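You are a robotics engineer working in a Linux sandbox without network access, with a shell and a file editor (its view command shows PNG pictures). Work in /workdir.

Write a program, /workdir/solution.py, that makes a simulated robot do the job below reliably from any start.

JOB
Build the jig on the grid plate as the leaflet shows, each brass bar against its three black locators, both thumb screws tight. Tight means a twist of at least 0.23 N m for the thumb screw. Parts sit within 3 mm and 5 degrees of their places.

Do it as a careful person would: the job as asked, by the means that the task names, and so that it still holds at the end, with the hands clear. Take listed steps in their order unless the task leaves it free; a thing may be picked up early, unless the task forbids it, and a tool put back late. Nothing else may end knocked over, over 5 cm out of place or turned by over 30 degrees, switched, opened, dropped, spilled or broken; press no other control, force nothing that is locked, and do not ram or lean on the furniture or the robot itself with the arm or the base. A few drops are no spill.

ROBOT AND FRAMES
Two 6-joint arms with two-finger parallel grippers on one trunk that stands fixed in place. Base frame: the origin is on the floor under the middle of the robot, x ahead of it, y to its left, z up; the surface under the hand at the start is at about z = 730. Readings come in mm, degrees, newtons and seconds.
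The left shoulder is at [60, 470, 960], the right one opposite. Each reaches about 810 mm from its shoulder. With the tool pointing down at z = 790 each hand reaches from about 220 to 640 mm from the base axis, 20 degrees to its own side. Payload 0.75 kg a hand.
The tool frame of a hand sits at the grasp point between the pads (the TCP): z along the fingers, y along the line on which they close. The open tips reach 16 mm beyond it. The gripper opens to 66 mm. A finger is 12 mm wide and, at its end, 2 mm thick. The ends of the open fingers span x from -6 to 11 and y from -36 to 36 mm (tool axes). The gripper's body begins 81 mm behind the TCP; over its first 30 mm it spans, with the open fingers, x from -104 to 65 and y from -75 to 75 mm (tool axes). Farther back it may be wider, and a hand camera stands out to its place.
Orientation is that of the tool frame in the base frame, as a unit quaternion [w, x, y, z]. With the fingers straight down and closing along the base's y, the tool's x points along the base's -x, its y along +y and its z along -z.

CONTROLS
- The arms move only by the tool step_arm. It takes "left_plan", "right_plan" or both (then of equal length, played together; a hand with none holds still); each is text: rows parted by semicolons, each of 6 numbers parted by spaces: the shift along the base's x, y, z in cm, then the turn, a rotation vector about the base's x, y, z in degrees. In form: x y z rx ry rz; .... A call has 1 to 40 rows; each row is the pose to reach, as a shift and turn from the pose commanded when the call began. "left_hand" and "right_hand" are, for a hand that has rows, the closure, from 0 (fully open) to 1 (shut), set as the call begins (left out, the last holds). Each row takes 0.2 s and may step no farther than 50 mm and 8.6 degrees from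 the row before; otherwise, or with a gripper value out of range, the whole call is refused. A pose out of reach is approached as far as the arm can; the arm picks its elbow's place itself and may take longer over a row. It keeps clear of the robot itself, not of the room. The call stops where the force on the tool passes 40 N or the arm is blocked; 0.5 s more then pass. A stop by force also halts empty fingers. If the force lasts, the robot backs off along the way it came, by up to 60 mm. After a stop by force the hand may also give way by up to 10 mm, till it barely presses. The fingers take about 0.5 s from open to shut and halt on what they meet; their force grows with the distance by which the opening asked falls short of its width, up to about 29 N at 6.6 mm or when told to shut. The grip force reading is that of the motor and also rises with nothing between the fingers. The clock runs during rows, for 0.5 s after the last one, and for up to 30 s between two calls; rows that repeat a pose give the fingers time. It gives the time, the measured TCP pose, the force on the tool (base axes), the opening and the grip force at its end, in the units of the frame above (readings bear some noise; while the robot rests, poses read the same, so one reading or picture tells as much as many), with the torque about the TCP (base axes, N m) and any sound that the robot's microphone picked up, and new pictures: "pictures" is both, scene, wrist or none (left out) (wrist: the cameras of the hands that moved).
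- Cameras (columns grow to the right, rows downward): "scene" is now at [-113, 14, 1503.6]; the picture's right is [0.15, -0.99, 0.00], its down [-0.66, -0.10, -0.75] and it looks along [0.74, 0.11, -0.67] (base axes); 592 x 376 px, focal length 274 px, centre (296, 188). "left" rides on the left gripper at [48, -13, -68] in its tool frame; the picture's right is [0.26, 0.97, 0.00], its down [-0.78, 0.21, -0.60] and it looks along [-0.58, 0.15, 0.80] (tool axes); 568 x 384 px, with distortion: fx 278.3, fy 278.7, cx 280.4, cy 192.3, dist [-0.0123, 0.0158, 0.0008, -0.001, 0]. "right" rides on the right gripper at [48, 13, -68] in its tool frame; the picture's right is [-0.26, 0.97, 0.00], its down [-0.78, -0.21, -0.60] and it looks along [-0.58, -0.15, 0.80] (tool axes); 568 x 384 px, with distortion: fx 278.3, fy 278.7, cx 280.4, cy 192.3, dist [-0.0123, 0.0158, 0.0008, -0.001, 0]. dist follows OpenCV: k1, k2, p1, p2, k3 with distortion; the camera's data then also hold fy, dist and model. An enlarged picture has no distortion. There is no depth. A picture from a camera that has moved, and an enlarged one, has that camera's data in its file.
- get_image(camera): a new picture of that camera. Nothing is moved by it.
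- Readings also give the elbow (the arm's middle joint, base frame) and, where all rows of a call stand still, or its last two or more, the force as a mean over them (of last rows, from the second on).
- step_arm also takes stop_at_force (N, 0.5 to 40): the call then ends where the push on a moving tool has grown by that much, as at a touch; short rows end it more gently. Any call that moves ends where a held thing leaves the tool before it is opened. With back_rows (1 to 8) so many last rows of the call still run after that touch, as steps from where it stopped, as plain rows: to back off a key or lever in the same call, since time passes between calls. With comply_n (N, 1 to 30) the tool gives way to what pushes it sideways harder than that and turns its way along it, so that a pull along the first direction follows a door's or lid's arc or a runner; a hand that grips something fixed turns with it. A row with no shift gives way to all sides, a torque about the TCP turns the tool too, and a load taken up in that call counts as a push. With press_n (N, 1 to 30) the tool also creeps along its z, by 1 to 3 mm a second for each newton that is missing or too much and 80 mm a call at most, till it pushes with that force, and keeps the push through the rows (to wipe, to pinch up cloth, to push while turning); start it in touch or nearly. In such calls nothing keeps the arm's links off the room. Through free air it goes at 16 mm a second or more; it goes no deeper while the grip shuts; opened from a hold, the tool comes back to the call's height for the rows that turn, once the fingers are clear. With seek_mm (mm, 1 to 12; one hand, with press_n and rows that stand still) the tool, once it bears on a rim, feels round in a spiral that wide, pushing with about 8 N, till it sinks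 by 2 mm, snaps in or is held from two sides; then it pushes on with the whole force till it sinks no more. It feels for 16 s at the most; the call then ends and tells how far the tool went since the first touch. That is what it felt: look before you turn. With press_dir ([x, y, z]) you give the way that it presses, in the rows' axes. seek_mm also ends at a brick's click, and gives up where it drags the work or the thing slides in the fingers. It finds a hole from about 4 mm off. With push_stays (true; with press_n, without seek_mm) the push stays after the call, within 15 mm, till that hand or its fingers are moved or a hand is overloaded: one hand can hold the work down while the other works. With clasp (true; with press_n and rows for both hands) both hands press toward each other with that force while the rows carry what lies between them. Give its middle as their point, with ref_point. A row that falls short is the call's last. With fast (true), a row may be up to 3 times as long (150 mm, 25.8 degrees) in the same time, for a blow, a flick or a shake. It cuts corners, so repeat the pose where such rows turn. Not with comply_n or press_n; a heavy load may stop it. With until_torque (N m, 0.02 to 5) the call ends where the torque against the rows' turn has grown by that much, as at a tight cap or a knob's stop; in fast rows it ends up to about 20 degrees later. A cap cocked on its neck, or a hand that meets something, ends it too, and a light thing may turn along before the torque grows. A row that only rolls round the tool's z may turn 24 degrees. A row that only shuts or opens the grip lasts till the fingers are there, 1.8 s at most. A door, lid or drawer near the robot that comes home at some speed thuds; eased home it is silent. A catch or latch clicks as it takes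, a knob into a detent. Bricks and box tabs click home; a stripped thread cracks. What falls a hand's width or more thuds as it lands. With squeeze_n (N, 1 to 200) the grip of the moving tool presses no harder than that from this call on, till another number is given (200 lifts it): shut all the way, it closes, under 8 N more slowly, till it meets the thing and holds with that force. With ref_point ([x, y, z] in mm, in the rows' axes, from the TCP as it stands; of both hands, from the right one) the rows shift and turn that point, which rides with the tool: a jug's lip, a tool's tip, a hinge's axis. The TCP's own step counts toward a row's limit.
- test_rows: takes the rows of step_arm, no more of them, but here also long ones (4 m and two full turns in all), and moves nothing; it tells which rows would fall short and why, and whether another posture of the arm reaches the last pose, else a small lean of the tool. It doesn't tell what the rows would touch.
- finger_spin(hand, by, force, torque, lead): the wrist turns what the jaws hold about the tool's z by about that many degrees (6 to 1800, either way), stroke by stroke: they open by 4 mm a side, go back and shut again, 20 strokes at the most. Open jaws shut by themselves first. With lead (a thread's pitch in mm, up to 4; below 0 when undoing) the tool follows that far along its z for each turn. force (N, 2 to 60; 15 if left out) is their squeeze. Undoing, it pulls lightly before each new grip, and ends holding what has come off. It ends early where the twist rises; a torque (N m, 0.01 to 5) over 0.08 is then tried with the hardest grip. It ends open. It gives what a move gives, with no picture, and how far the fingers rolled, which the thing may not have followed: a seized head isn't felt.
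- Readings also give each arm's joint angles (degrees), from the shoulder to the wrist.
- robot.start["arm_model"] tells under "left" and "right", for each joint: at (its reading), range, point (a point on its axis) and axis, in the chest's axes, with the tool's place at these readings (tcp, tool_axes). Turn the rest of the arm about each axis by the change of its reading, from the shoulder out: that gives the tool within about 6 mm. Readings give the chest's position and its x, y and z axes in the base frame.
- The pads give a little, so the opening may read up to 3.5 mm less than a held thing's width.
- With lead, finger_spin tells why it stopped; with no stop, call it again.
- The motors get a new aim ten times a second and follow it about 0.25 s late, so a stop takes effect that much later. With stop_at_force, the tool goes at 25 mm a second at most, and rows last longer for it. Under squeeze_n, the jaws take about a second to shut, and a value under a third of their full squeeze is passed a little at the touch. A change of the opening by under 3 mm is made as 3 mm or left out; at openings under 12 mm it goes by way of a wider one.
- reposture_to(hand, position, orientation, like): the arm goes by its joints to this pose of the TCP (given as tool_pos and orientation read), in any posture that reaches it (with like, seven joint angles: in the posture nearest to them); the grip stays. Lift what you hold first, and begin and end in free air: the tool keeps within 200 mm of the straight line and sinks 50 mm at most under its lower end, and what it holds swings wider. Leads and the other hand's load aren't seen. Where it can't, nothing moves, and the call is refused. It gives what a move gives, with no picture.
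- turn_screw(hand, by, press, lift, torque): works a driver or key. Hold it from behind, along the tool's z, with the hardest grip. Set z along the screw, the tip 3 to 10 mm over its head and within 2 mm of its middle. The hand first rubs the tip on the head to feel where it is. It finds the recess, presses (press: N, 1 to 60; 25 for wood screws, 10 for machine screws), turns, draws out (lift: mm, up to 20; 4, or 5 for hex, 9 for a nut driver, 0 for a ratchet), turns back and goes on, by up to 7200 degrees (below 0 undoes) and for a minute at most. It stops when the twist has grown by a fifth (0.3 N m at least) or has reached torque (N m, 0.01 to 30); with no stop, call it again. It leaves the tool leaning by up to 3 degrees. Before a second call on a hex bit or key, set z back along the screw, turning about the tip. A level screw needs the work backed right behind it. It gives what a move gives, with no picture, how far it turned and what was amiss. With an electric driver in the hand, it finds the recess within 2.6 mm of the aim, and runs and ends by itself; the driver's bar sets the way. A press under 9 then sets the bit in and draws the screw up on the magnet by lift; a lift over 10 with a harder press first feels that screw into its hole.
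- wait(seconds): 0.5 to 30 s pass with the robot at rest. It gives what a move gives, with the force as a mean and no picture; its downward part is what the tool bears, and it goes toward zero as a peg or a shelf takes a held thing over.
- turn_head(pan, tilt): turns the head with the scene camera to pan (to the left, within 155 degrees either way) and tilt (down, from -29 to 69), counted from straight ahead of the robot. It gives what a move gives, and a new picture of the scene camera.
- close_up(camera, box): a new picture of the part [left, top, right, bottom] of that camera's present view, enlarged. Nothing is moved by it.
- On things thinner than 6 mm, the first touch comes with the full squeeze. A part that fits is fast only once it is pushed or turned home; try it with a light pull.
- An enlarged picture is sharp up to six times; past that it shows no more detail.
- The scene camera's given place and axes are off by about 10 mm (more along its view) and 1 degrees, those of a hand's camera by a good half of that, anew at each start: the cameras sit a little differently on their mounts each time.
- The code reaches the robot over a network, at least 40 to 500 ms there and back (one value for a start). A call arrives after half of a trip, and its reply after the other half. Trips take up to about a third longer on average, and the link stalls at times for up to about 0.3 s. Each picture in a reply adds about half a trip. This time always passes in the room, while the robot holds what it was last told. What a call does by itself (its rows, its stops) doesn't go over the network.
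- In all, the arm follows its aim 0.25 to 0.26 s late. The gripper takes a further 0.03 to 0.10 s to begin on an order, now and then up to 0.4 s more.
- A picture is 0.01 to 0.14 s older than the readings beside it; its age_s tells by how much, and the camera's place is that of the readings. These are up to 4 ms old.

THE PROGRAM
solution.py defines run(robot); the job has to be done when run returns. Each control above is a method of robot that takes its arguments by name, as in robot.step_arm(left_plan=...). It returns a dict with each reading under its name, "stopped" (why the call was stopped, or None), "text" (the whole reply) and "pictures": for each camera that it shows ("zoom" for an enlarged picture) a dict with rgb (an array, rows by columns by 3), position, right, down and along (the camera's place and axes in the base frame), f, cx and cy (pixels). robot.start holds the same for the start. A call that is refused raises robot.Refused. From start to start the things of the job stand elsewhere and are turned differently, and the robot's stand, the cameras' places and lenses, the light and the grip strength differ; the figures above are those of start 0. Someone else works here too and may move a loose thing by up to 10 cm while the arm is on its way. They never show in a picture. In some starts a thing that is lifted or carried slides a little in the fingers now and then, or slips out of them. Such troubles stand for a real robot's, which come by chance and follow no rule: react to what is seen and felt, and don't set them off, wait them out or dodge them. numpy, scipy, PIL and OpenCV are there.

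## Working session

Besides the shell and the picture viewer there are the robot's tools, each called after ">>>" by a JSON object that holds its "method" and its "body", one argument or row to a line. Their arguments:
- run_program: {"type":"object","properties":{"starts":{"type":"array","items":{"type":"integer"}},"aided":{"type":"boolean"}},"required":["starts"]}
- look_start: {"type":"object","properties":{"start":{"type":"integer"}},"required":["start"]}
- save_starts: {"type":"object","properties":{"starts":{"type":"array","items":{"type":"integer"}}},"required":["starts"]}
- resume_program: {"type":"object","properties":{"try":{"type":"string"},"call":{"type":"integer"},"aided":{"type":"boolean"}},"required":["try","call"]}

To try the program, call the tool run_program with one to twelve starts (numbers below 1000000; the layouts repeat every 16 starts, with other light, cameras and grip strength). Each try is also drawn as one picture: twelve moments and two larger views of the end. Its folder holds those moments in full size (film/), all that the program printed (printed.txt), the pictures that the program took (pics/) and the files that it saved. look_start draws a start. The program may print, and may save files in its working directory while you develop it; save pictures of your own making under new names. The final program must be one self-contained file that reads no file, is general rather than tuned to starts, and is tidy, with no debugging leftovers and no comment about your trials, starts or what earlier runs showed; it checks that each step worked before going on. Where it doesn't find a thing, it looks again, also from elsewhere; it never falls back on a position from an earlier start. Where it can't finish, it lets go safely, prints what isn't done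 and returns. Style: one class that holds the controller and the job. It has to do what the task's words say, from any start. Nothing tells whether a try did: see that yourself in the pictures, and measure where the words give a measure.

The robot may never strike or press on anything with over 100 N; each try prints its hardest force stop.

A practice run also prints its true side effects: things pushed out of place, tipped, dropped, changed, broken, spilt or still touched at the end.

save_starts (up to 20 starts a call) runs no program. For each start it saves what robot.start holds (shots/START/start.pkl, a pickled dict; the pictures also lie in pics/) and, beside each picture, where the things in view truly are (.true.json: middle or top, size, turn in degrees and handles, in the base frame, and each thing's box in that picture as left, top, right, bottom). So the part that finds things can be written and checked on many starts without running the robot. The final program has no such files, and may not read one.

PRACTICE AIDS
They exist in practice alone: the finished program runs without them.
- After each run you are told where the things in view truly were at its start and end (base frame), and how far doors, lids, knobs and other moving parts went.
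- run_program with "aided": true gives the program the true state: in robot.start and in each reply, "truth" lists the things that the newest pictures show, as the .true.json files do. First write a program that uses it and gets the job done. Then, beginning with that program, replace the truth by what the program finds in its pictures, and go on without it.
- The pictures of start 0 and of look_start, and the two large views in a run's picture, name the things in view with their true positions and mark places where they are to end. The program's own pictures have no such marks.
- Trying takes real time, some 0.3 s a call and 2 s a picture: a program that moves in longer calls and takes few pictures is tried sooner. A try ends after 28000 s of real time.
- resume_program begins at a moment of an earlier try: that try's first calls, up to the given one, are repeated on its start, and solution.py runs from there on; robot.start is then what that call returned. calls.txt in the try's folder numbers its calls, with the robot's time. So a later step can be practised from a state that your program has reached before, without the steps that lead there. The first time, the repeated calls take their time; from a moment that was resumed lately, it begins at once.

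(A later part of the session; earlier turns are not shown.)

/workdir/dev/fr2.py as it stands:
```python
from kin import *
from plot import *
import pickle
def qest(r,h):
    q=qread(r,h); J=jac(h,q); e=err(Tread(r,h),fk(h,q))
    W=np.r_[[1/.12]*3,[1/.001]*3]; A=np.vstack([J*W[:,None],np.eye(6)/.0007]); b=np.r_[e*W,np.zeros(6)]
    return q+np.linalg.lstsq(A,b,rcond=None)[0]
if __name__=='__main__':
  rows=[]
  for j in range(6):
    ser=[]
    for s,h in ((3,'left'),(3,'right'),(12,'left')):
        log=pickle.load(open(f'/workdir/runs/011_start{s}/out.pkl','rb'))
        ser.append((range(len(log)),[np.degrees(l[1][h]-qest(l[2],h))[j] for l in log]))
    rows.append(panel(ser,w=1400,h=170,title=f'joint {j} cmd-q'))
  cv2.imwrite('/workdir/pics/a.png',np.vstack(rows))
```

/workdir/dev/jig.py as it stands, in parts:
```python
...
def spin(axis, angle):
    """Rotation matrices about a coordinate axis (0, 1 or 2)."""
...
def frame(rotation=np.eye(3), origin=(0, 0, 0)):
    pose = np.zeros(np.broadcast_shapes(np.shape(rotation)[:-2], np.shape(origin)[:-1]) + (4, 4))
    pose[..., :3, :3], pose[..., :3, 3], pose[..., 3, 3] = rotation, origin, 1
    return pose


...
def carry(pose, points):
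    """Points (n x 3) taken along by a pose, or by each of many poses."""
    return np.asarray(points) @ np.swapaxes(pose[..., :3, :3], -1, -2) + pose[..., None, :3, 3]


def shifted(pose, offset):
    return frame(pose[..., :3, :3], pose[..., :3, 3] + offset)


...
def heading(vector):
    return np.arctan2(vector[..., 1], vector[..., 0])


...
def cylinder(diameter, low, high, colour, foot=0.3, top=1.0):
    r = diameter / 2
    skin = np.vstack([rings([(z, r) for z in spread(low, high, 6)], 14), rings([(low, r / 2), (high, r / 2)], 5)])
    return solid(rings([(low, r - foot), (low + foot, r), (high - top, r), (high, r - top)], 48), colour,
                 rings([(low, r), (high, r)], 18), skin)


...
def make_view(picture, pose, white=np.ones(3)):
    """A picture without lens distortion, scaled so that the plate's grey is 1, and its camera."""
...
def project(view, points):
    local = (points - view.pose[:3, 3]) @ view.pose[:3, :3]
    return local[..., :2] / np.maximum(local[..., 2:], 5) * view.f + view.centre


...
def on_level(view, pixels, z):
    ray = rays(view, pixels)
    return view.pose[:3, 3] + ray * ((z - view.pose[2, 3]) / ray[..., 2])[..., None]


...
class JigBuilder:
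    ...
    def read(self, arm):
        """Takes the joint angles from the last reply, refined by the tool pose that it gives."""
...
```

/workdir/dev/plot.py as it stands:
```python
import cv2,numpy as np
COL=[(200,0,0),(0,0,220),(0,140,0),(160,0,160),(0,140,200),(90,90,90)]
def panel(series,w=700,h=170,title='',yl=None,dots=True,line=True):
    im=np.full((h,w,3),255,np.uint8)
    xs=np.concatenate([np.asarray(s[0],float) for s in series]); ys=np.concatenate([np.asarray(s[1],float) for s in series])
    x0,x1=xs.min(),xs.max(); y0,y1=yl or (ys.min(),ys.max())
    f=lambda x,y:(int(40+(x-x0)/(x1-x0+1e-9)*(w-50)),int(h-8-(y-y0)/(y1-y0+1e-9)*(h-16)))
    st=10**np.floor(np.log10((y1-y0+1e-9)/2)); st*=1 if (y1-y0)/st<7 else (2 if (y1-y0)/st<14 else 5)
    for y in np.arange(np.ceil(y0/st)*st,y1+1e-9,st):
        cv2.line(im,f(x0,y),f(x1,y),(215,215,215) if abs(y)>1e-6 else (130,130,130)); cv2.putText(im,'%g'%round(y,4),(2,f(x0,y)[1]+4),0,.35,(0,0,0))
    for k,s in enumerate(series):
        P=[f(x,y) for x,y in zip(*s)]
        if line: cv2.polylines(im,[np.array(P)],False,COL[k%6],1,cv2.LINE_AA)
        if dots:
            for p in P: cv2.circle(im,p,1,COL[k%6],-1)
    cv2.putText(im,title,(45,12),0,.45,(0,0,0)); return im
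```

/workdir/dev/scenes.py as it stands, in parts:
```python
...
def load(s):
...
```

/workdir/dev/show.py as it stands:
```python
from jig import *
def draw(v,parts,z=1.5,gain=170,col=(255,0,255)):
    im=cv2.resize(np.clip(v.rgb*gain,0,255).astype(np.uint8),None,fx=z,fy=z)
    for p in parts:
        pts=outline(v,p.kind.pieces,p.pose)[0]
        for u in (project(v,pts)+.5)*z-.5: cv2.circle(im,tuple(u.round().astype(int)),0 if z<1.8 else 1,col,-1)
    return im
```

View /workdir/pics/a.png

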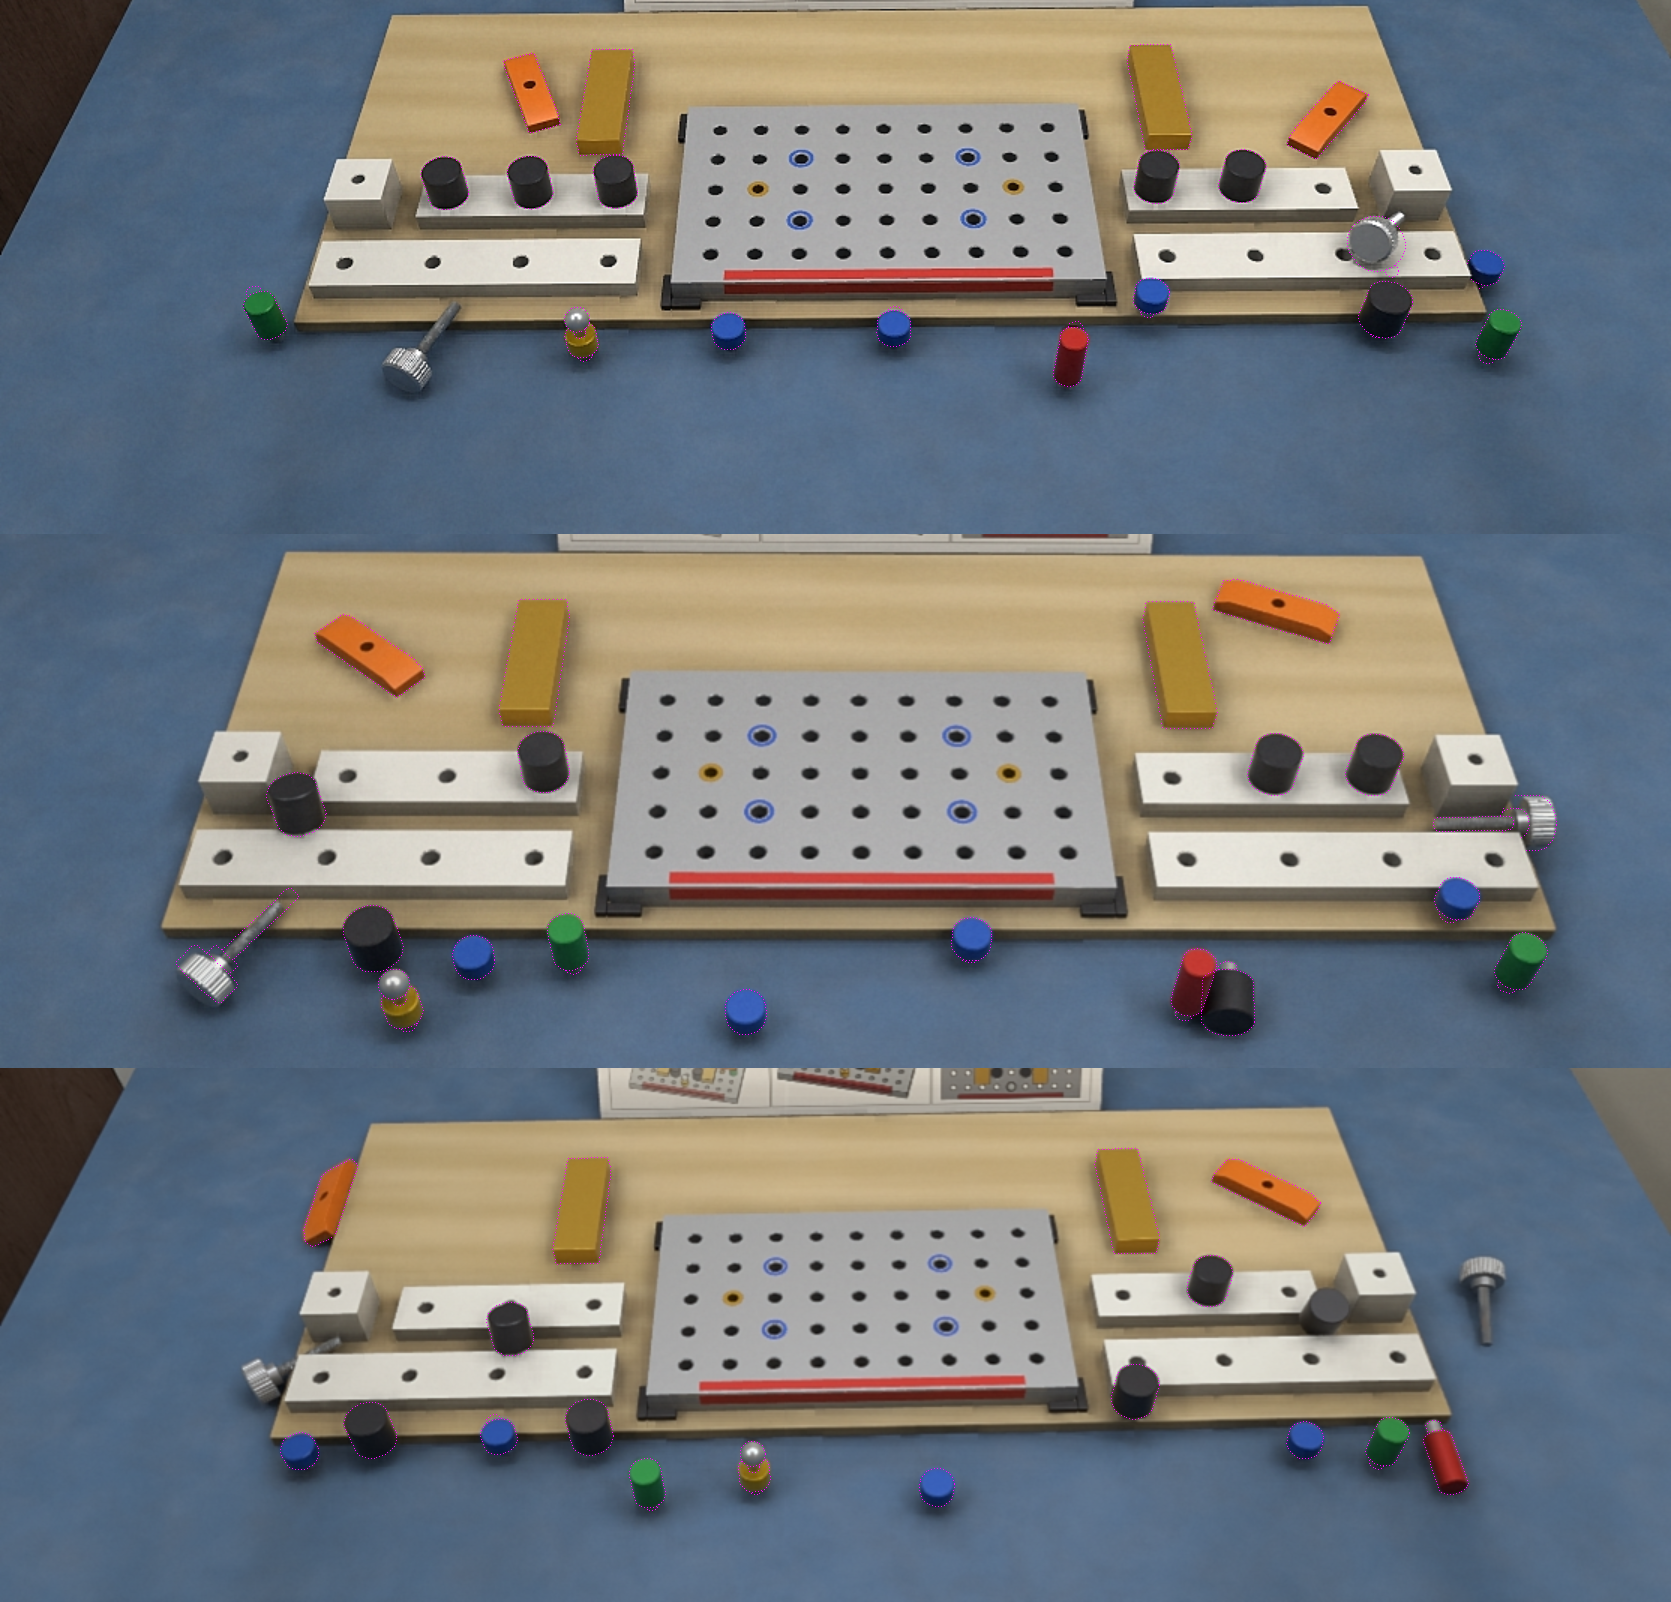

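```bash
cd /workdir; ls runs/012_start5/film runs/012_start5/pics | head -80; cat runs/013_start5/calls.txt | tail -30; cat runs/013_start5/solution.py; tail -30 runs/013_start5/printed.txt
```

```text
runs/012_start5/film:
00_0s.png
01_5s.png
02_17s.png
03_24s.png
04_30s.png
05_35s.png
06_46s.png
07_52s.png
08_57s.png
09_62s.png
10_74s.png
11_76s.png

runs/012_start5/pics:
000_left.json
000_left.png
000_right.json
000_right.png
000_scene.json
000_scene.png
003_left.json
003_left.png
004_right.json
004_right.png
007_left.json
007_left.png
008_right.json
008_right.png
010_left.json
010_left.png
011_right.json
011_right.png
013_left.json
013_left.png
014_right.json
014_right.png
017_left.json
017_left.png
018_right.json
018_right.png
022_left.json
022_left.png
023_zoom.json
023_zoom.png
028_left.json
028_left.png
029_zoom.json
029_zoom.png
034_left.json
034_left.png
035_zoom.json
035_zoom.png
040_left.json
040_left.png
041_zoom.json
041_zoom.png
046_left.json
046_left.png
047_zoom.json
047_zoom.png
052_left.json
052_left.png
053_zoom.json
053_zoom.png
058_left.json
058_left.png
059_zoom.json
059_zoom.png
064_left.json
064_left.png
065_zoom.json
065_zoom.png
070_left.json
070_left.png
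071_zoom.json
071_zoom.png
076_right.json
076_right.png
077_zoom.json
111 223.1 s step_arm
112 225.7 s step_arm
113 226.9 s step_arm
114 228.1 s step_arm
115 229.3 s step_arm
116 230.5 s step_arm
117 233.1 s step_arm
118 234.3 s step_arm
119 235.5 s step_arm
120 236.7 s step_arm
121 237.9 s step_arm
122 239.8 s step_arm
123 241.2 s step_arm
124 242.6 s step_arm
125 244.0 s step_arm
126 245.4 s step_arm
127 246.8 s step_arm
128 248.2 s step_arm
129 249.6 s step_arm
130 250.7 s step_arm
131 252.0 s step_arm
132 253.4 s step_arm
133 254.8 s step_arm
134 256.4 s step_arm
135 258.5 s step_arm
136 260.1 s step_arm
137 261.7 s step_arm
138 263.3 s step_arm
139 264.9 s step_arm
140 269.4 s step_arm
import sys; sys.path.insert(0,'/workdir/dev')
from jig import *
import pickle, time
np.set_printoptions(precision=2,suppress=True,linewidth=200)
def run(robot):
    b=JigBuilder(robot); L,R=b.arms; log=[]
    for a in b.arms: b.swing(a,[b.PARK])
    t=time.process_time(); v=b.find_plate(); print('plate',inverse(L.mount@frame(origin=-L.shoulder))[:3,3],b.scene.white,v.rgb.shape,time.process_time()-t)
    out=dict(scene=v,truth=robot.turn_head(pan=0,tilt=48)['truth'])
    for a in b.arms:
        t=time.process_time(); b.calibrate(a); print(a.name,len(a.sightings),a.errors,a.white,time.process_time()-t,b.reply['clock'])
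        rng=np.random.default_rng(0)
        for k in range(6):
            goal=pointing([rng.uniform(-60,30),-a.sign*rng.uniform(0,90),50],heading(-a.mount[:3,3])+rng.uniform(-.2,.2),40*DEG)
            b.glide(a,goal,hold=2); E=[twist_to(b.tool(a),goal)[:3]]
            for i in range(4):
                b.follow(a,[b.joints_for(a,goal)],hold=2); E.append(twist_to(b.tool(a),goal)[:3]); log.append((a.name,b.joints_for(a,goal),a.q,a.way))
            print(*E)
        # touch
        goal=pointing([-45,-a.sign*75,35],heading(-a.mount[:3,3]),35*DEG); b.glide(a,goal,hold=3,opening=0)
        q0=b.joints_for(a,goal); aim0=a.aim.copy()
        for dz in (10,15,20,25,30,35,40,50,60,40,20):
            b.follow(a,[b.joints_for(a,shifted(goal,[0,0,-dz]))],hold=3,learn=0)
            print(dz,twist_to(b.tool(a),goal)[:3],'low',carry(b.tool(a),[[8.2,0,16]])[0,2].round(2),np.array(b.reply[a.name+'_contact_force']),(a.aim-a.q-sag_and_friction(a.sign,a.q)[0])/DEG,b.reply['stopped'])
        b.glide(a,goal,hold=2)
        ok=b.glide(a,shifted(goal,[0,0,-50]),stop_at_force=8); print(b.reply['stopped'],twist_to(b.tool(a),goal)[:3],np.array(b.reply[a.name+'_contact_force']))
        b.glide(a,goal,hold=2); print('after stop',twist_to(b.tool(a),goal))
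        b.glide(a,shifted(goal,[0,0,-17]),hold=2); b.send(a,[a.aim]*5,press_n=4,press_dir=[0,0,-1]); print('press',b.reply['stopped'],twist_to(b.tool(a),goal)[:3],np.array(b.reply[a.name+'_contact_force']),b.reply['text'][-200:] if a is L else '')
        b.glide(a,goal,hold=2); print('after press',twist_to(b.tool(a),goal))
        b.swing(a,[b.joints_for(a,shifted(goal,[-30,0,100])),b.PARK],opening=66)
    out['arms']=b.arms; pickle.dump(out,open('out.pkl','wb'))
stops so far: 2, the hardest at 40 N
after press [-1.25  1.3  -7.95  0.    0.   -0.  ]
finger [ 0.31 -0.07  0.83] [-0.08  0.03  0.09] 0.78
finger [ 0.21 -0.06  1.14] [-0.06  0.01  0.11] 0.78
finger [ 0.16 -0.14  1.26] [-0.05  0.03  0.04] 0.82
finger [ 0.18 -0.09  1.19] [-0.06  0.01  0.08] 0.88
finger [ 0.33 -0.09  0.91] [-0.08  0.02  0.12] 0.84
finger [ 0.31 -0.09  0.85] [-0.07  0.03  0.1 ] 0.83
right 6 [-0.06  0.45 -0.12 -0.26 -0.16 -0.04  0.8  -0.76 -0.1  -0.3  -0.82 -0.11 -0.16  0.43  0.04 -0.17 -0.87 -0.03] [172.41 170.36 162.07] 1.6302879 193.7
[-0.59 -0.62 -0.1 ] [ 0.4   0.49 -0.27] [ 0.03 -0.1  -0.71] [-0.4   0.13 -0.56] [0.13 0.14 0.94]
[ 0.65 -0.05  0.42] [-0.59  0.44  0.07] [ 1.05 -0.28 -0.2 ] [-0.4   0.5  -0.55] [-0.34  0.11  0.27]
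[ 0.12 -1.75 -0.21] [0.64 0.34 0.27] [-0.56  0.48 -0.42] [ 1.55 -1.5   0.56] [-1.16  1.04 -0.15]
[-0.4   1.25  0.32] [ 0.89 -0.26  0.37] [-0.04 -0.18 -0.64] [-0.19 -0.96 -0.09] [-0.67  0.51 -0.26]
[ 0.17 -0.25 -0.06] [-0.18  0.58  0.23] [0.06 0.16 0.41] [-0.12 -0.31  0.1 ] [-0.22  0.76  0.14]
[ 1.17 -1.69 -1.34] [-1.51 -0.02 -0.62] [ 0.05 -0.3   0.21] [0.71 0.1  0.74] [-0.08  1.14  0.63]
10 [ -0.49  -0.07 -10.35] low 6.83 [-6.1 -4.7  4.1] [ 0.26  0.71 -0.31  0.84 -0.45 -0.98] None
15 [ -0.58  -0.4  -14.7 ] low 2.48 [-0.5  2.   3.9] [-0.36  0.84  0.5   1.23 -0.55 -1.7 ] None
20 [ -0.15   0.04 -16.6 ] low 0.59 [-4.8 -1.6  8.3] [-0.35  1.2   0.47  1.22 -0.67 -1.96] None
25 [  3.3    2.62 -16.73] low 0.51 [-11.   -7.7  11.7] [-0.31  1.41 -0.15  0.47  0.04 -0.92] None
30 [  4.19   3.29 -16.78] low 0.48 [-5.6 -3.2 15.2] [-0.3   1.98  0.66  0.83 -0.12 -1.35] None
35 [  5.45   4.59 -16.67] low 0.62 [-8.  -8.3 21.5] [ 0.33  2.5   0.58  0.15  0.07 -0.66] None
40 [  6.47   5.69 -16.92] low 0.39 [-13.7 -10.2  25.8] [ 0.32  3.01  0.51 -0.03  0.14 -0.53] None
50 [  8.66   8.96 -16.52] low 0.82 [-1.9  0.5  0.6] [ 0. -0. -0.  0.  0.  0.] stopped in row 3 (right hand): the force on the tool passed its limit at 40 N (the readings are from after the stop); the commanded pose is now the measured one
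60 [ 13.37  13.22 -20.84] low -3.38 [-0.3 -1.   0.2] [ 0. -0.  0.  0. -0.  0.] stopped in row 4 (right hand): the force on the tool passed its limit at 40 N (the readings are from after the stop); the commanded pose is now the measured one
40 [ 12.27  11.92 -20.6 ] low -3.19 [9.2 8.3 5.9] [-0.52  1.53  1.81 -1.33  2.1   0.96] None
20 [  2.39   1.56 -16.5 ] low 0.72 [ 8.4  5.8 -3.9] [-0.31 -0.58  0.75  0.49  0.18 -0.38] None
stopped in row 3 (right hand): the force on the tool changed by as much as was asked; the commanded pose now lies on the row's line, as far along as the tool got [ -0.11  -1.13 -16.41] [-0.1 -1.5 -2.3]
after stop [ 0.15 -0.15 -0.05  0.    0.   -0.01]
press None [  1.84   1.98 -16.54] [-6.4 -4.7  8.1] 
after press [-0.89 -0.53 -6.72 -0.   -0.    0.  ]
```

View /workdir/runs/012_start5/film.png

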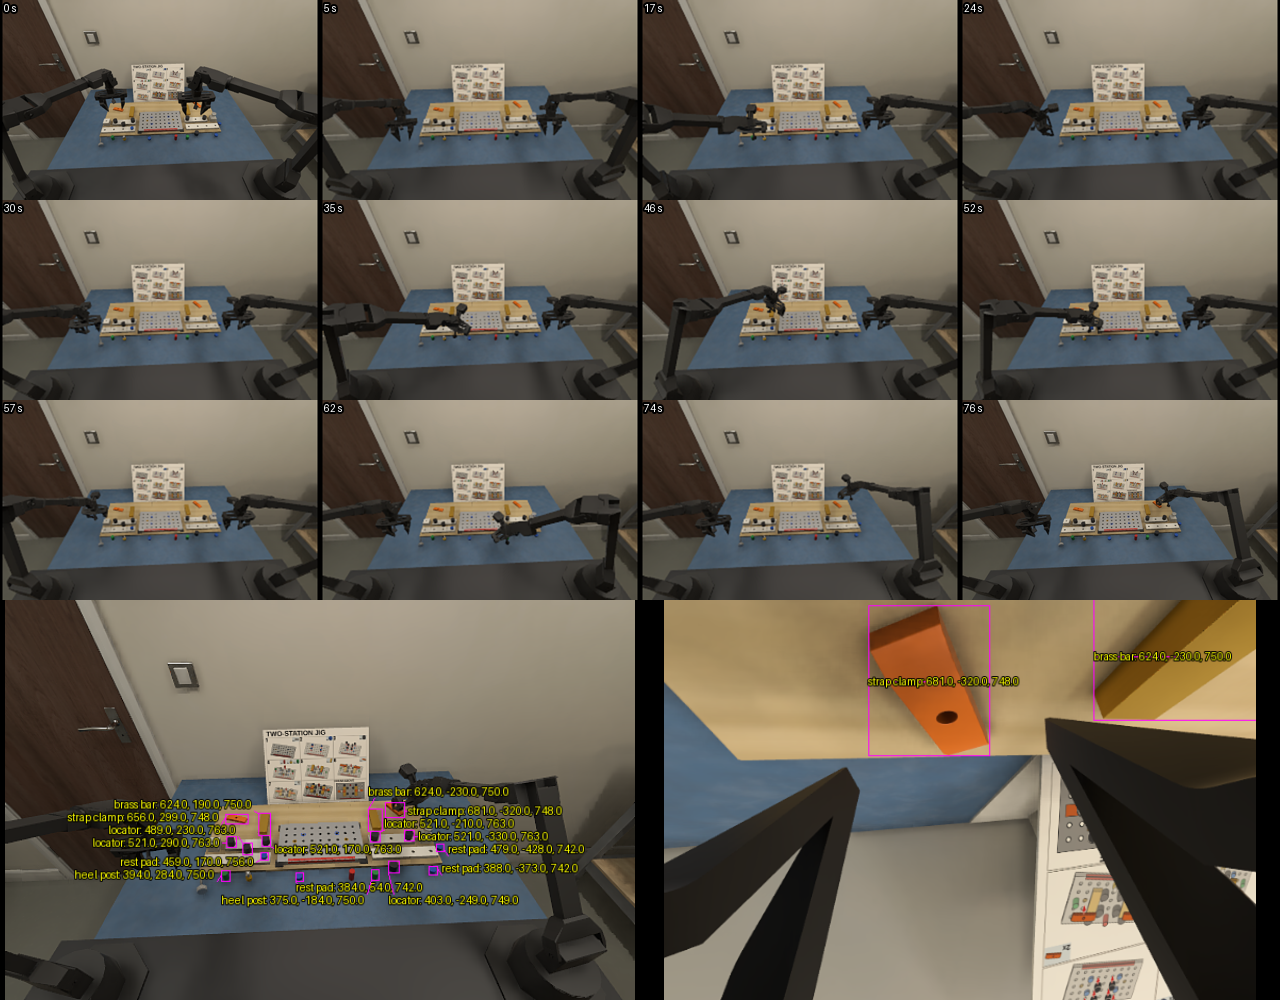

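```bash
cd /workdir/dev; python3 - <<'E'
from jig import *
import pickle
V=pickle.load(open('V5.pkl','rb'))
print(type(V),len(V))
for v in V: print(type(v), [ (k,getattr(x,'shape',x)) for k,x in vars(v).items() if k!='blockers'] if hasattr(v,'__dict__') else v if not isinstance(v,(tuple,list)) else [type(x) for x in v])
E
cat t9.py t10.py | head -60
```

```text
<class 'dict'> 13
<class 'str'> ball_z
<class 'str'> post_z
<class 'str'> screw_z
<class 'str'> screw2_z
<class 'str'> pad_z
<class 'str'> strap_z
<class 'str'> hole_z
<class 'str'> corner_z
<class 'str'> block_z
<class 'str'> red_z
<class 'str'> loc_z
<class 'str'> screwup_z
<class 'str'> strap2_z
from jig import *
import kin,pickle
from fr2 import qest
np.set_printoptions(precision=2,suppress=True,linewidth=200)
for s,h in ((3,'left'),(3,'right'),(12,'left'),(12,'right')):
    log=pickle.load(open(f'../runs/011_start{s}/out.pkl','rb')); sg=kin.SG[h]; D=[];Tq=[]
    for l in log:
        r=l[2]; q=qest(r,h); J=jacobian(sg,q); J[:3]/=1000
        Tq.append(J.T@np.r_[r[h+'_contact_force'],r[h+'_ft_torque']]); D.append(l[1][h]-q-sag_and_friction(sg,q)[0])
    D=np.array(D);Tq=np.array(Tq)
    print(s,h,'k',np.array([np.polyfit(D[:,j],Tq[:,j],1)[0] for j in range(6)]),'corr',np.array([np.corrcoef(D[:,j],Tq[:,j])[0,1] for j in range(6)]),'tau sd',Tq.std(0),'dev sd',D.std(0)/DEG)
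from jig import *
from plot import *
import pickle
rows=[]
D=[pickle.load(open(f'../runs/014_start{s}/out.pkl','rb')) for s in (5,7)]
for j in range(6):
    ser=[]
    for q0,log in D: ser.append((range(len(log)),[(l[1]-q0+sag_and_friction(-1,q0)[0])[j]/DEG for l in log]))
    ser.append((range(len(log)),[(l[0]-q0)[j]/DEG for l in log]))
    rows.append(panel(ser,w=1500,h=200,title=f'joint {j}'))
cv2.imwrite('/workdir/pics/a.png',np.vstack(rows))
```

```bash
cd /workdir/dev; python3 - <<'E'
from jig import *
import pickle
V=pickle.load(open('V5.pkl','rb'))
v=V['screw_z']; print(type(v), v.keys() if isinstance(v,dict) else vars(v).keys())
print(open('meas.py').read())
E
```

```text
Traceback (most recent call last):
  File "<stdin>", line 4, in <module>
TypeError: vars() argument must have __dict__ attribute
```

```bash
cd /workdir/dev; cat meas.py; python3 - <<'E'
from jig import *
import pickle
V=pickle.load(open('V5.pkl','rb'))
v=V['screw_z']; print(type(v), [getattr(x,'shape',x) if not isinstance(x,dict) else x.keys() for x in v])
E
```

```text
from vis0 import *
from fr2 import qest
import pickle
np.set_printoptions(precision=1,suppress=True,linewidth=200)
def X(x):
    U=np.eye(4);U[:3,:3]=Rot.from_rotvec(np.radians(x[3:])).as_matrix();U[:3,3]=x[:3];return U
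def calib(s,h):
    D=pickle.load(open(f'cal{s}.pkl','rb')); d=[x for x in D if x['h']==h and len(x['H'])>14]
    E=np.linalg.inv(fk(h,d[0]['q']))@d[0]['cam']; c=np.array([60,-470*SG[h],960])
    def cam(v,q):
        T=fk(h,q+np.radians(v[:6]))@X(v[6:12])@E; T[:3,3]-=c; T=X(v[12:18])@T; T[:3,3]+=c; return T
    v=least_squares(lambda v:np.r_[np.concatenate([err(x['T'],cam(v,x['q']))*[1,1,1,170,170,170] for x in d]),v*.05],np.zeros(18),loss='soft_l1').x
    return lambda q:cam(v,q)
if __name__=='__main__':
    C={h:calib(5,h) for h in SG}
    log=pickle.load(open('/workdir/runs/012_start5/out.pkl','rb'))
    V={l[0]:(C[l[1]](qest(l[2],l[1])),l[3]) for l in log if l[0].endswith('_z')}
    pickle.dump(V,open('V5.pkl','wb'))
    order=['ball','post','screw','screw2','strap','hole','corner','block','red','loc','screwup','strap2']
    def ray(n,u,v):
        T,p=V[n+'_z']; k=order.index(n); u=567-(u-568*(k%3)); v=382-(v-383*(k//3))
        return T[:3,3],T[:3,:3]@[(u-p['cx'])/p['f'],(v-p['cy'])/p['f'],1]
    def at(n,u,v,z): o,d=ray(n,u,v); return o+d*(z-o[2])/d[2]-[520,-20,762]
    def hgt(n,u,v,xy):
        o,d=ray(n,u,v); t=(np.array(xy)+[520,-20]-o[:2])@d[:2]/(d[:2]@d[:2]); return o[2]+t*d[2]-762
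    print(V['ball_z'][1]['rgb'].shape)
    print('plate corner',at('corner',292,935,762),'stripe',at('corner',453,891,762),at('corner',466,923,762),'hole',at('corner',389,838,762))
    print('rack corner top',at('corner',155,934,756),at('corner',159,790,756),'bottom',at('corner',149,980,742))
    print('stop',[at('corner',*p,742) for p in [(242,1038),(380,1033)]],[at('corner',*p,750) for p in [(240,1022),(378,1015),(236,905),(265,905),(378,988)]])
    print('board front',at('corner',0,1092,742),at('corner',560,1058,742),at('corner',0,1124,730),at('corner',560,1090,730))
    print('hole',[at('hole',*p,762) for p in [(1467,626),(1530,626),(1472,626),(1526,626)]])
    b=at('block',933,1094,742); print('block bottom',b,at('block',755,1043,742),'h',hgt('block',968,1021,b[:2]))
    z=762+hgt('block',968,1021,b[:2]); print('block top',[at('block',*p,z) for p in [(968,1021),(763,961),(819,814),(983,857),(885,903),(863,903),(908,903)]])
    print('loc rack',at('block',1048,927,756),at('block',1048,1098,756),at('block',1029,1124,742),'board edge',at('block',816,768,742),at('block',665,1147,742))
    print('board corner',at('screw',1203,88,730))
    print('strap',[at('strap',*p,742) for p in [(644,464),(1019,638)]],[at('strap',*p,754) for p in [(691,438),(985,567),(1007,489),(852,464),(829,464),(875,464)]],hgt('strap',1032,611,at('strap',1019,638,742)[:2]))
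    # revolved parts: fit by silhouette points
    def rev(n,pts,c0):
        pass
    for n,foot,top,w in [('post',(827,246),(865,89),((810,92),(918,102))),('red',(1480,1014),(1450,793),((1397,800),(1504,790))),('ball',(251,273),(289,119),((245,119),(333,119)))]:
        f=at(n,*foot,730); h=hgt(n,*top,f[:2]); a,b=[at(n,*p,762+h) for p in w]
        print(n,f,'height',h+32,'width',np.linalg.norm(a-b))
        if n=='ball': print(' base top',hgt(n,272,180,f[:2])+32,np.linalg.norm(at(n,219,178,762+hgt(n,272,180,f[:2]))-at(n,326,190,762+hgt(n,272,180,f[:2]))),'neck',np.linalg.norm(at(n,257,172,762)-at(n,297,180,762)))
    print('pin',np.linalg.norm(at('post',804,238,734)-at('post',851,243,734)),np.linalg.norm(at('red',1456,1010,733)-at('red',1505,1008,733)))
    a=[at('screw',1266,60,734),at('screw',1463,146,741.5),at('screw',1490,158,743),at('screw',1550,187,746)]
    print('screw',a,[np.linalg.norm(x-a[0]) for x in a],'head',np.linalg.norm(at('screw',1517,90,745)-at('screw',1462,233,745)),'collar',np.linalg.norm(at('screw',1474,111,742)-at('screw',1446,180,742)),'shank',np.linalg.norm(at('screw',1372,88,738)-at('screw',1358,122,738)))
<class 'tuple'> [(4, 4), dict_keys(['position', 'right', 'down', 'along', 'f', 'cx', 'cy', 'age_s', 'rgb'])]
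```

```bash
cd /workdir/dev; cat > t12.py <<'E'
from show import *
import pickle
np.set_printoptions(precision=2,suppress=True,linewidth=200)
V=pickle.load(open('V5.pkl','rb'))
def view(n):
    T,p=V[n+'_z']; v=make_view(p,shifted(T,[-520,20,-762]),170.); return v
if __name__=='__main__':
    ims=[cv2.resize(V[n+'_z'][1]['rgb'],None,fx=1.5,fy=1.5) for n in ('screw','screw2','screwup','ball','strap','hole')]
    cv2.imwrite('../pics/a.png',np.vstack([np.hstack(ims[i:i+2]) for i in (0,2,4)])[...,::-1])
E
python3 t12.py
```

```text
(no output)
```

View /workdir/pics/a.png

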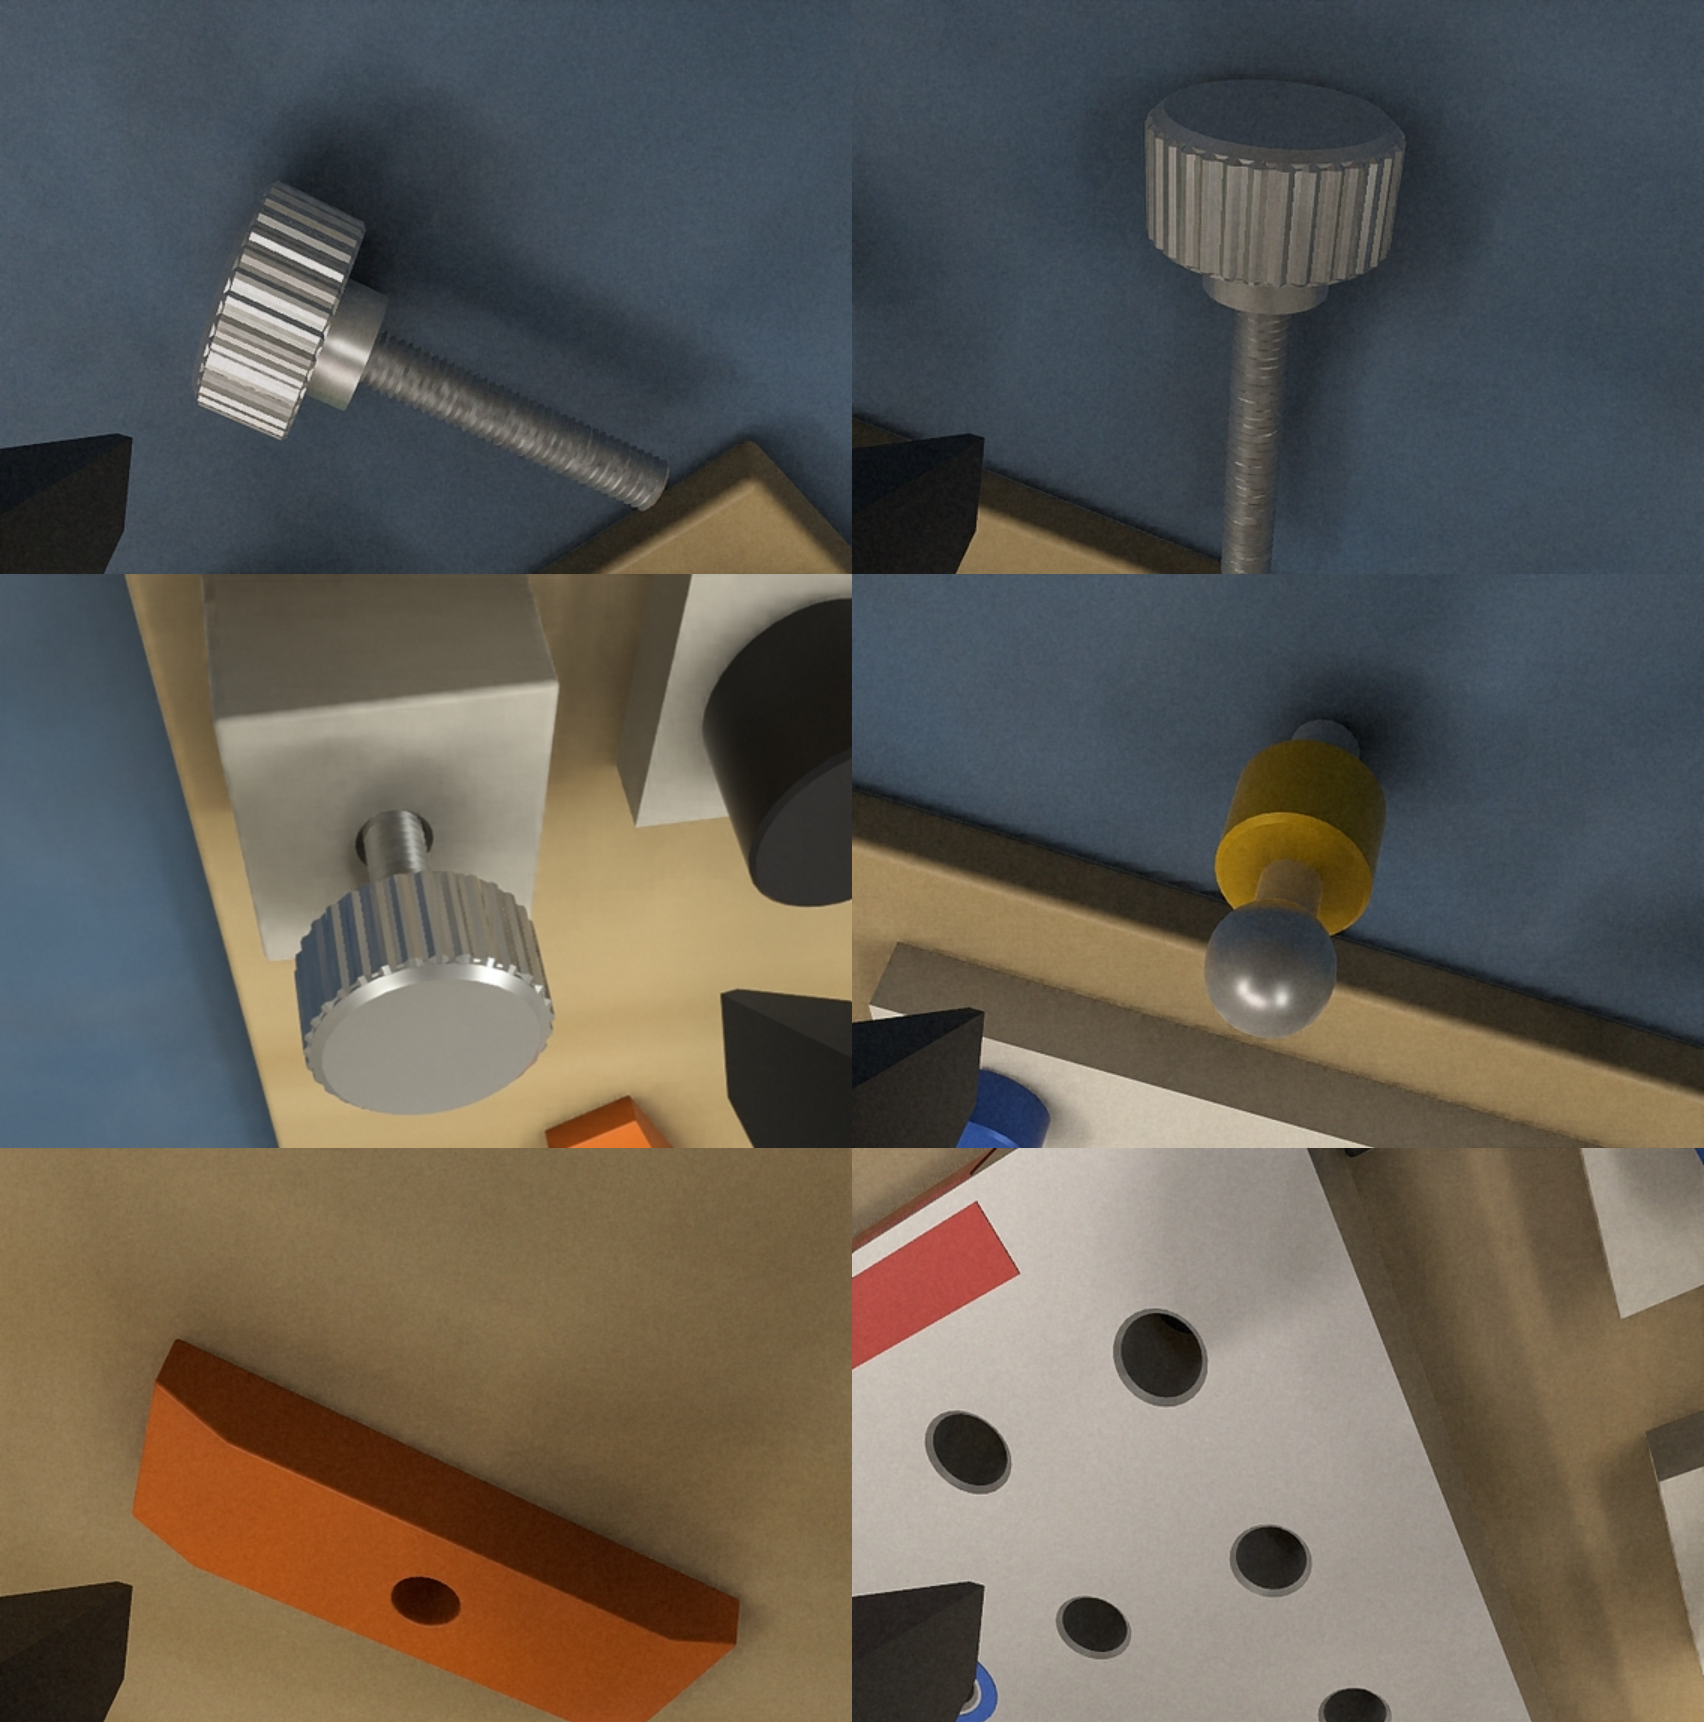

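```bash
cd /workdir/dev; cat > t13.py <<'E'
from t12 import *
P={'screw':{0:[(277,181),(320,199),(363,221),(281,440),(240,421),(197,401),(194,372),(218,285),(250,220),(366,240),(300,410)],2:[(386,295),(347,410),(368,285),(325,402),(376,350)],1:[(664,463),(668,480),(648,510),(400,340),(380,387),(600,432),(580,478)]},
'screw2':{0:[(1145,140),(1147,240),(1405,140),(1398,240),(1250,79),(1280,286),(1175,92),(1380,112),(1180,266),(1360,272)],2:[(1204,283),(1327,292),(1270,314),(1215,298)],1:[(1235,325),(1287,325),(1222,560),(1272,560)]}}
def pieces(d): return [cylinder(d[0],d[2],d[2]+d[3],'steel',.7,d[6]),cylinder(d[5],-d[4],.4,'steel',.8,.1),cylinder(d[1],0,d[2]+.4,'steel',.3,.1)]
def res(x):
    T=frame(spin(2,x[3])@spin(1,x[4]),x[:3]); r=[]; pc=pieces(x[5:])
    for n,D in P.items():
        v=view(n)
        for k,pts in D.items():
            h=cv2.convexHull(project(v,carry(T,pc[k].points)).astype(np.float32))
            for u in pts: r.append(cv2.pointPolygonTest(h,(((u[0]-852*(n=='screw2'))+.5)/1.5-.5,(u[1]+.5)/1.5-.5),True))
    lows=[carry(T,pc[k].points)[:,2].min()+32 for k in (0,1)]
    return np.r_[r,np.array(lows)*2,(x[-1]-1.5)]
v=view('screw'); a=on_level(v,np.array([372,360])/1.5,-20); b=on_level(v,np.array([660,490])/1.5,-28); print(a,b)
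x=np.r_[a,heading(a-b),78*DEG,33,17,7,14,50,8,1.5]
s=least_squares(res,x,diff_step=1e-3,loss='soft_l1'); print(s.x,s.x[4]/DEG,s.fun)
E
python3 t13.py
```

```text
[-151.25  372.48  -20.  ] [-102.06  384.96  -28.  ]
[-152.92  374.81  -16.53   -2.79    1.59   30.19   15.94    6.15   14.01   45.69    7.05    1.5 ] 90.88785717105237 [-0.01  0.36  0.96 -0.42  0.29 -1.2  -0.31 -1.27  2.62 -0.19 -0.16  0.3  -0.19 -0.58 -0.64 -0.89  0.15  0.72 -1.23  0.29  1.37 -0.53  1.3   0.77 -1.07 -0.33 -5.19 -1.64  0.23  0.71  2.25 -0.38  1.52
  1.1  -0.43  0.13  1.29 -0.18  1.23 -1.7  -1.77  0.17 23.87  0.  ]
```

```bash
cd /workdir/dev; sed -i 's/for k in (0,1)\]/for k in (0,)]/' t13.py; python3 t13.py; python3 - <<'E'
from t12 import *
v=view('screwup'); 
P={0:[(294,975),(303,1060),(553,1020),(537,940),(412,1114),(400,871),(340,1098),(510,1085),(330,895),(490,890)],1:[(364,835),(372,872),(424,830),(428,870)]}
def res(x):
    T=frame(spin(0,x[3])@spin(1,x[4]),x[:3]); r=[]; pc=[cylinder(30.2,6,20,'steel',.7,1.5),cylinder(7.5,-45,.4,'steel',.8,.1)]
    for k,pts in P.items():
        h=cv2.convexHull(project(v,carry(T,pc[k].points)).astype(np.float32))
        for u in pts: r.append(cv2.pointPolygonTest(h,((u[0]+.5)/1.5-.5,(u[1]-574+.5)/1.5-.5),True))
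    return np.r_[r,x[3:]*10]
s=least_squares(res,[1,-370,28,0.01,0.01],diff_step=1e-3); print(s.x,s.x[3:]/DEG,s.fun)
print(on_level(v,np.array([[357,840-574],[433,836-574]])/1.5,11))
v=view('strap'); print(on_level(v,np.array([[391,1598-1148],[460,1604-1148],[426,1601-1148],[228,1443-1148],[675,1638-1148],[190,1565-1148]])/1.5,-8))
E
```

```text
[-151.25  372.48  -20.  ] [-102.06  384.96  -28.  ]
[-152.94  374.83  -16.48   -2.79    1.59   30.18   15.93    6.15   14.     45.67    7.02    1.49] 90.9191751247253 [ 0.    0.28  0.89 -0.36  0.36 -1.1  -0.25 -1.18  2.7  -0.23 -0.16  0.23 -0.19 -0.65 -0.58 -0.98  0.08  0.72 -1.24  0.17  1.36 -0.61  1.27  0.7  -1.11 -0.26 -5.09 -1.76  0.25  0.58  2.25 -0.36  1.57
  0.99 -0.32  0.17  1.29 -0.37  1.29 -1.95 -1.62  0.28 -0.01]
[   2.   -370.06   26.48    0.02   -0.01] [ 1.33 -0.59] [ 0.78  1.04 -1.71 -1.31  0.83 -0.59  0.65 -1.1  -3.15  4.71 -1.68  0.39 -0.82  0.82  0.23 -0.1 ]
[[   2.54 -374.76   11.  ]
 [   3.38 -364.51   11.  ]]
[[139.67 315.1   -8.  ]
 [138.12 324.5   -8.  ]
 [138.87 319.9   -8.  ]
 [118.3  294.62  -8.  ]
 [136.39 353.11  -8.  ]
 [141.16 286.68  -8.  ]]
```

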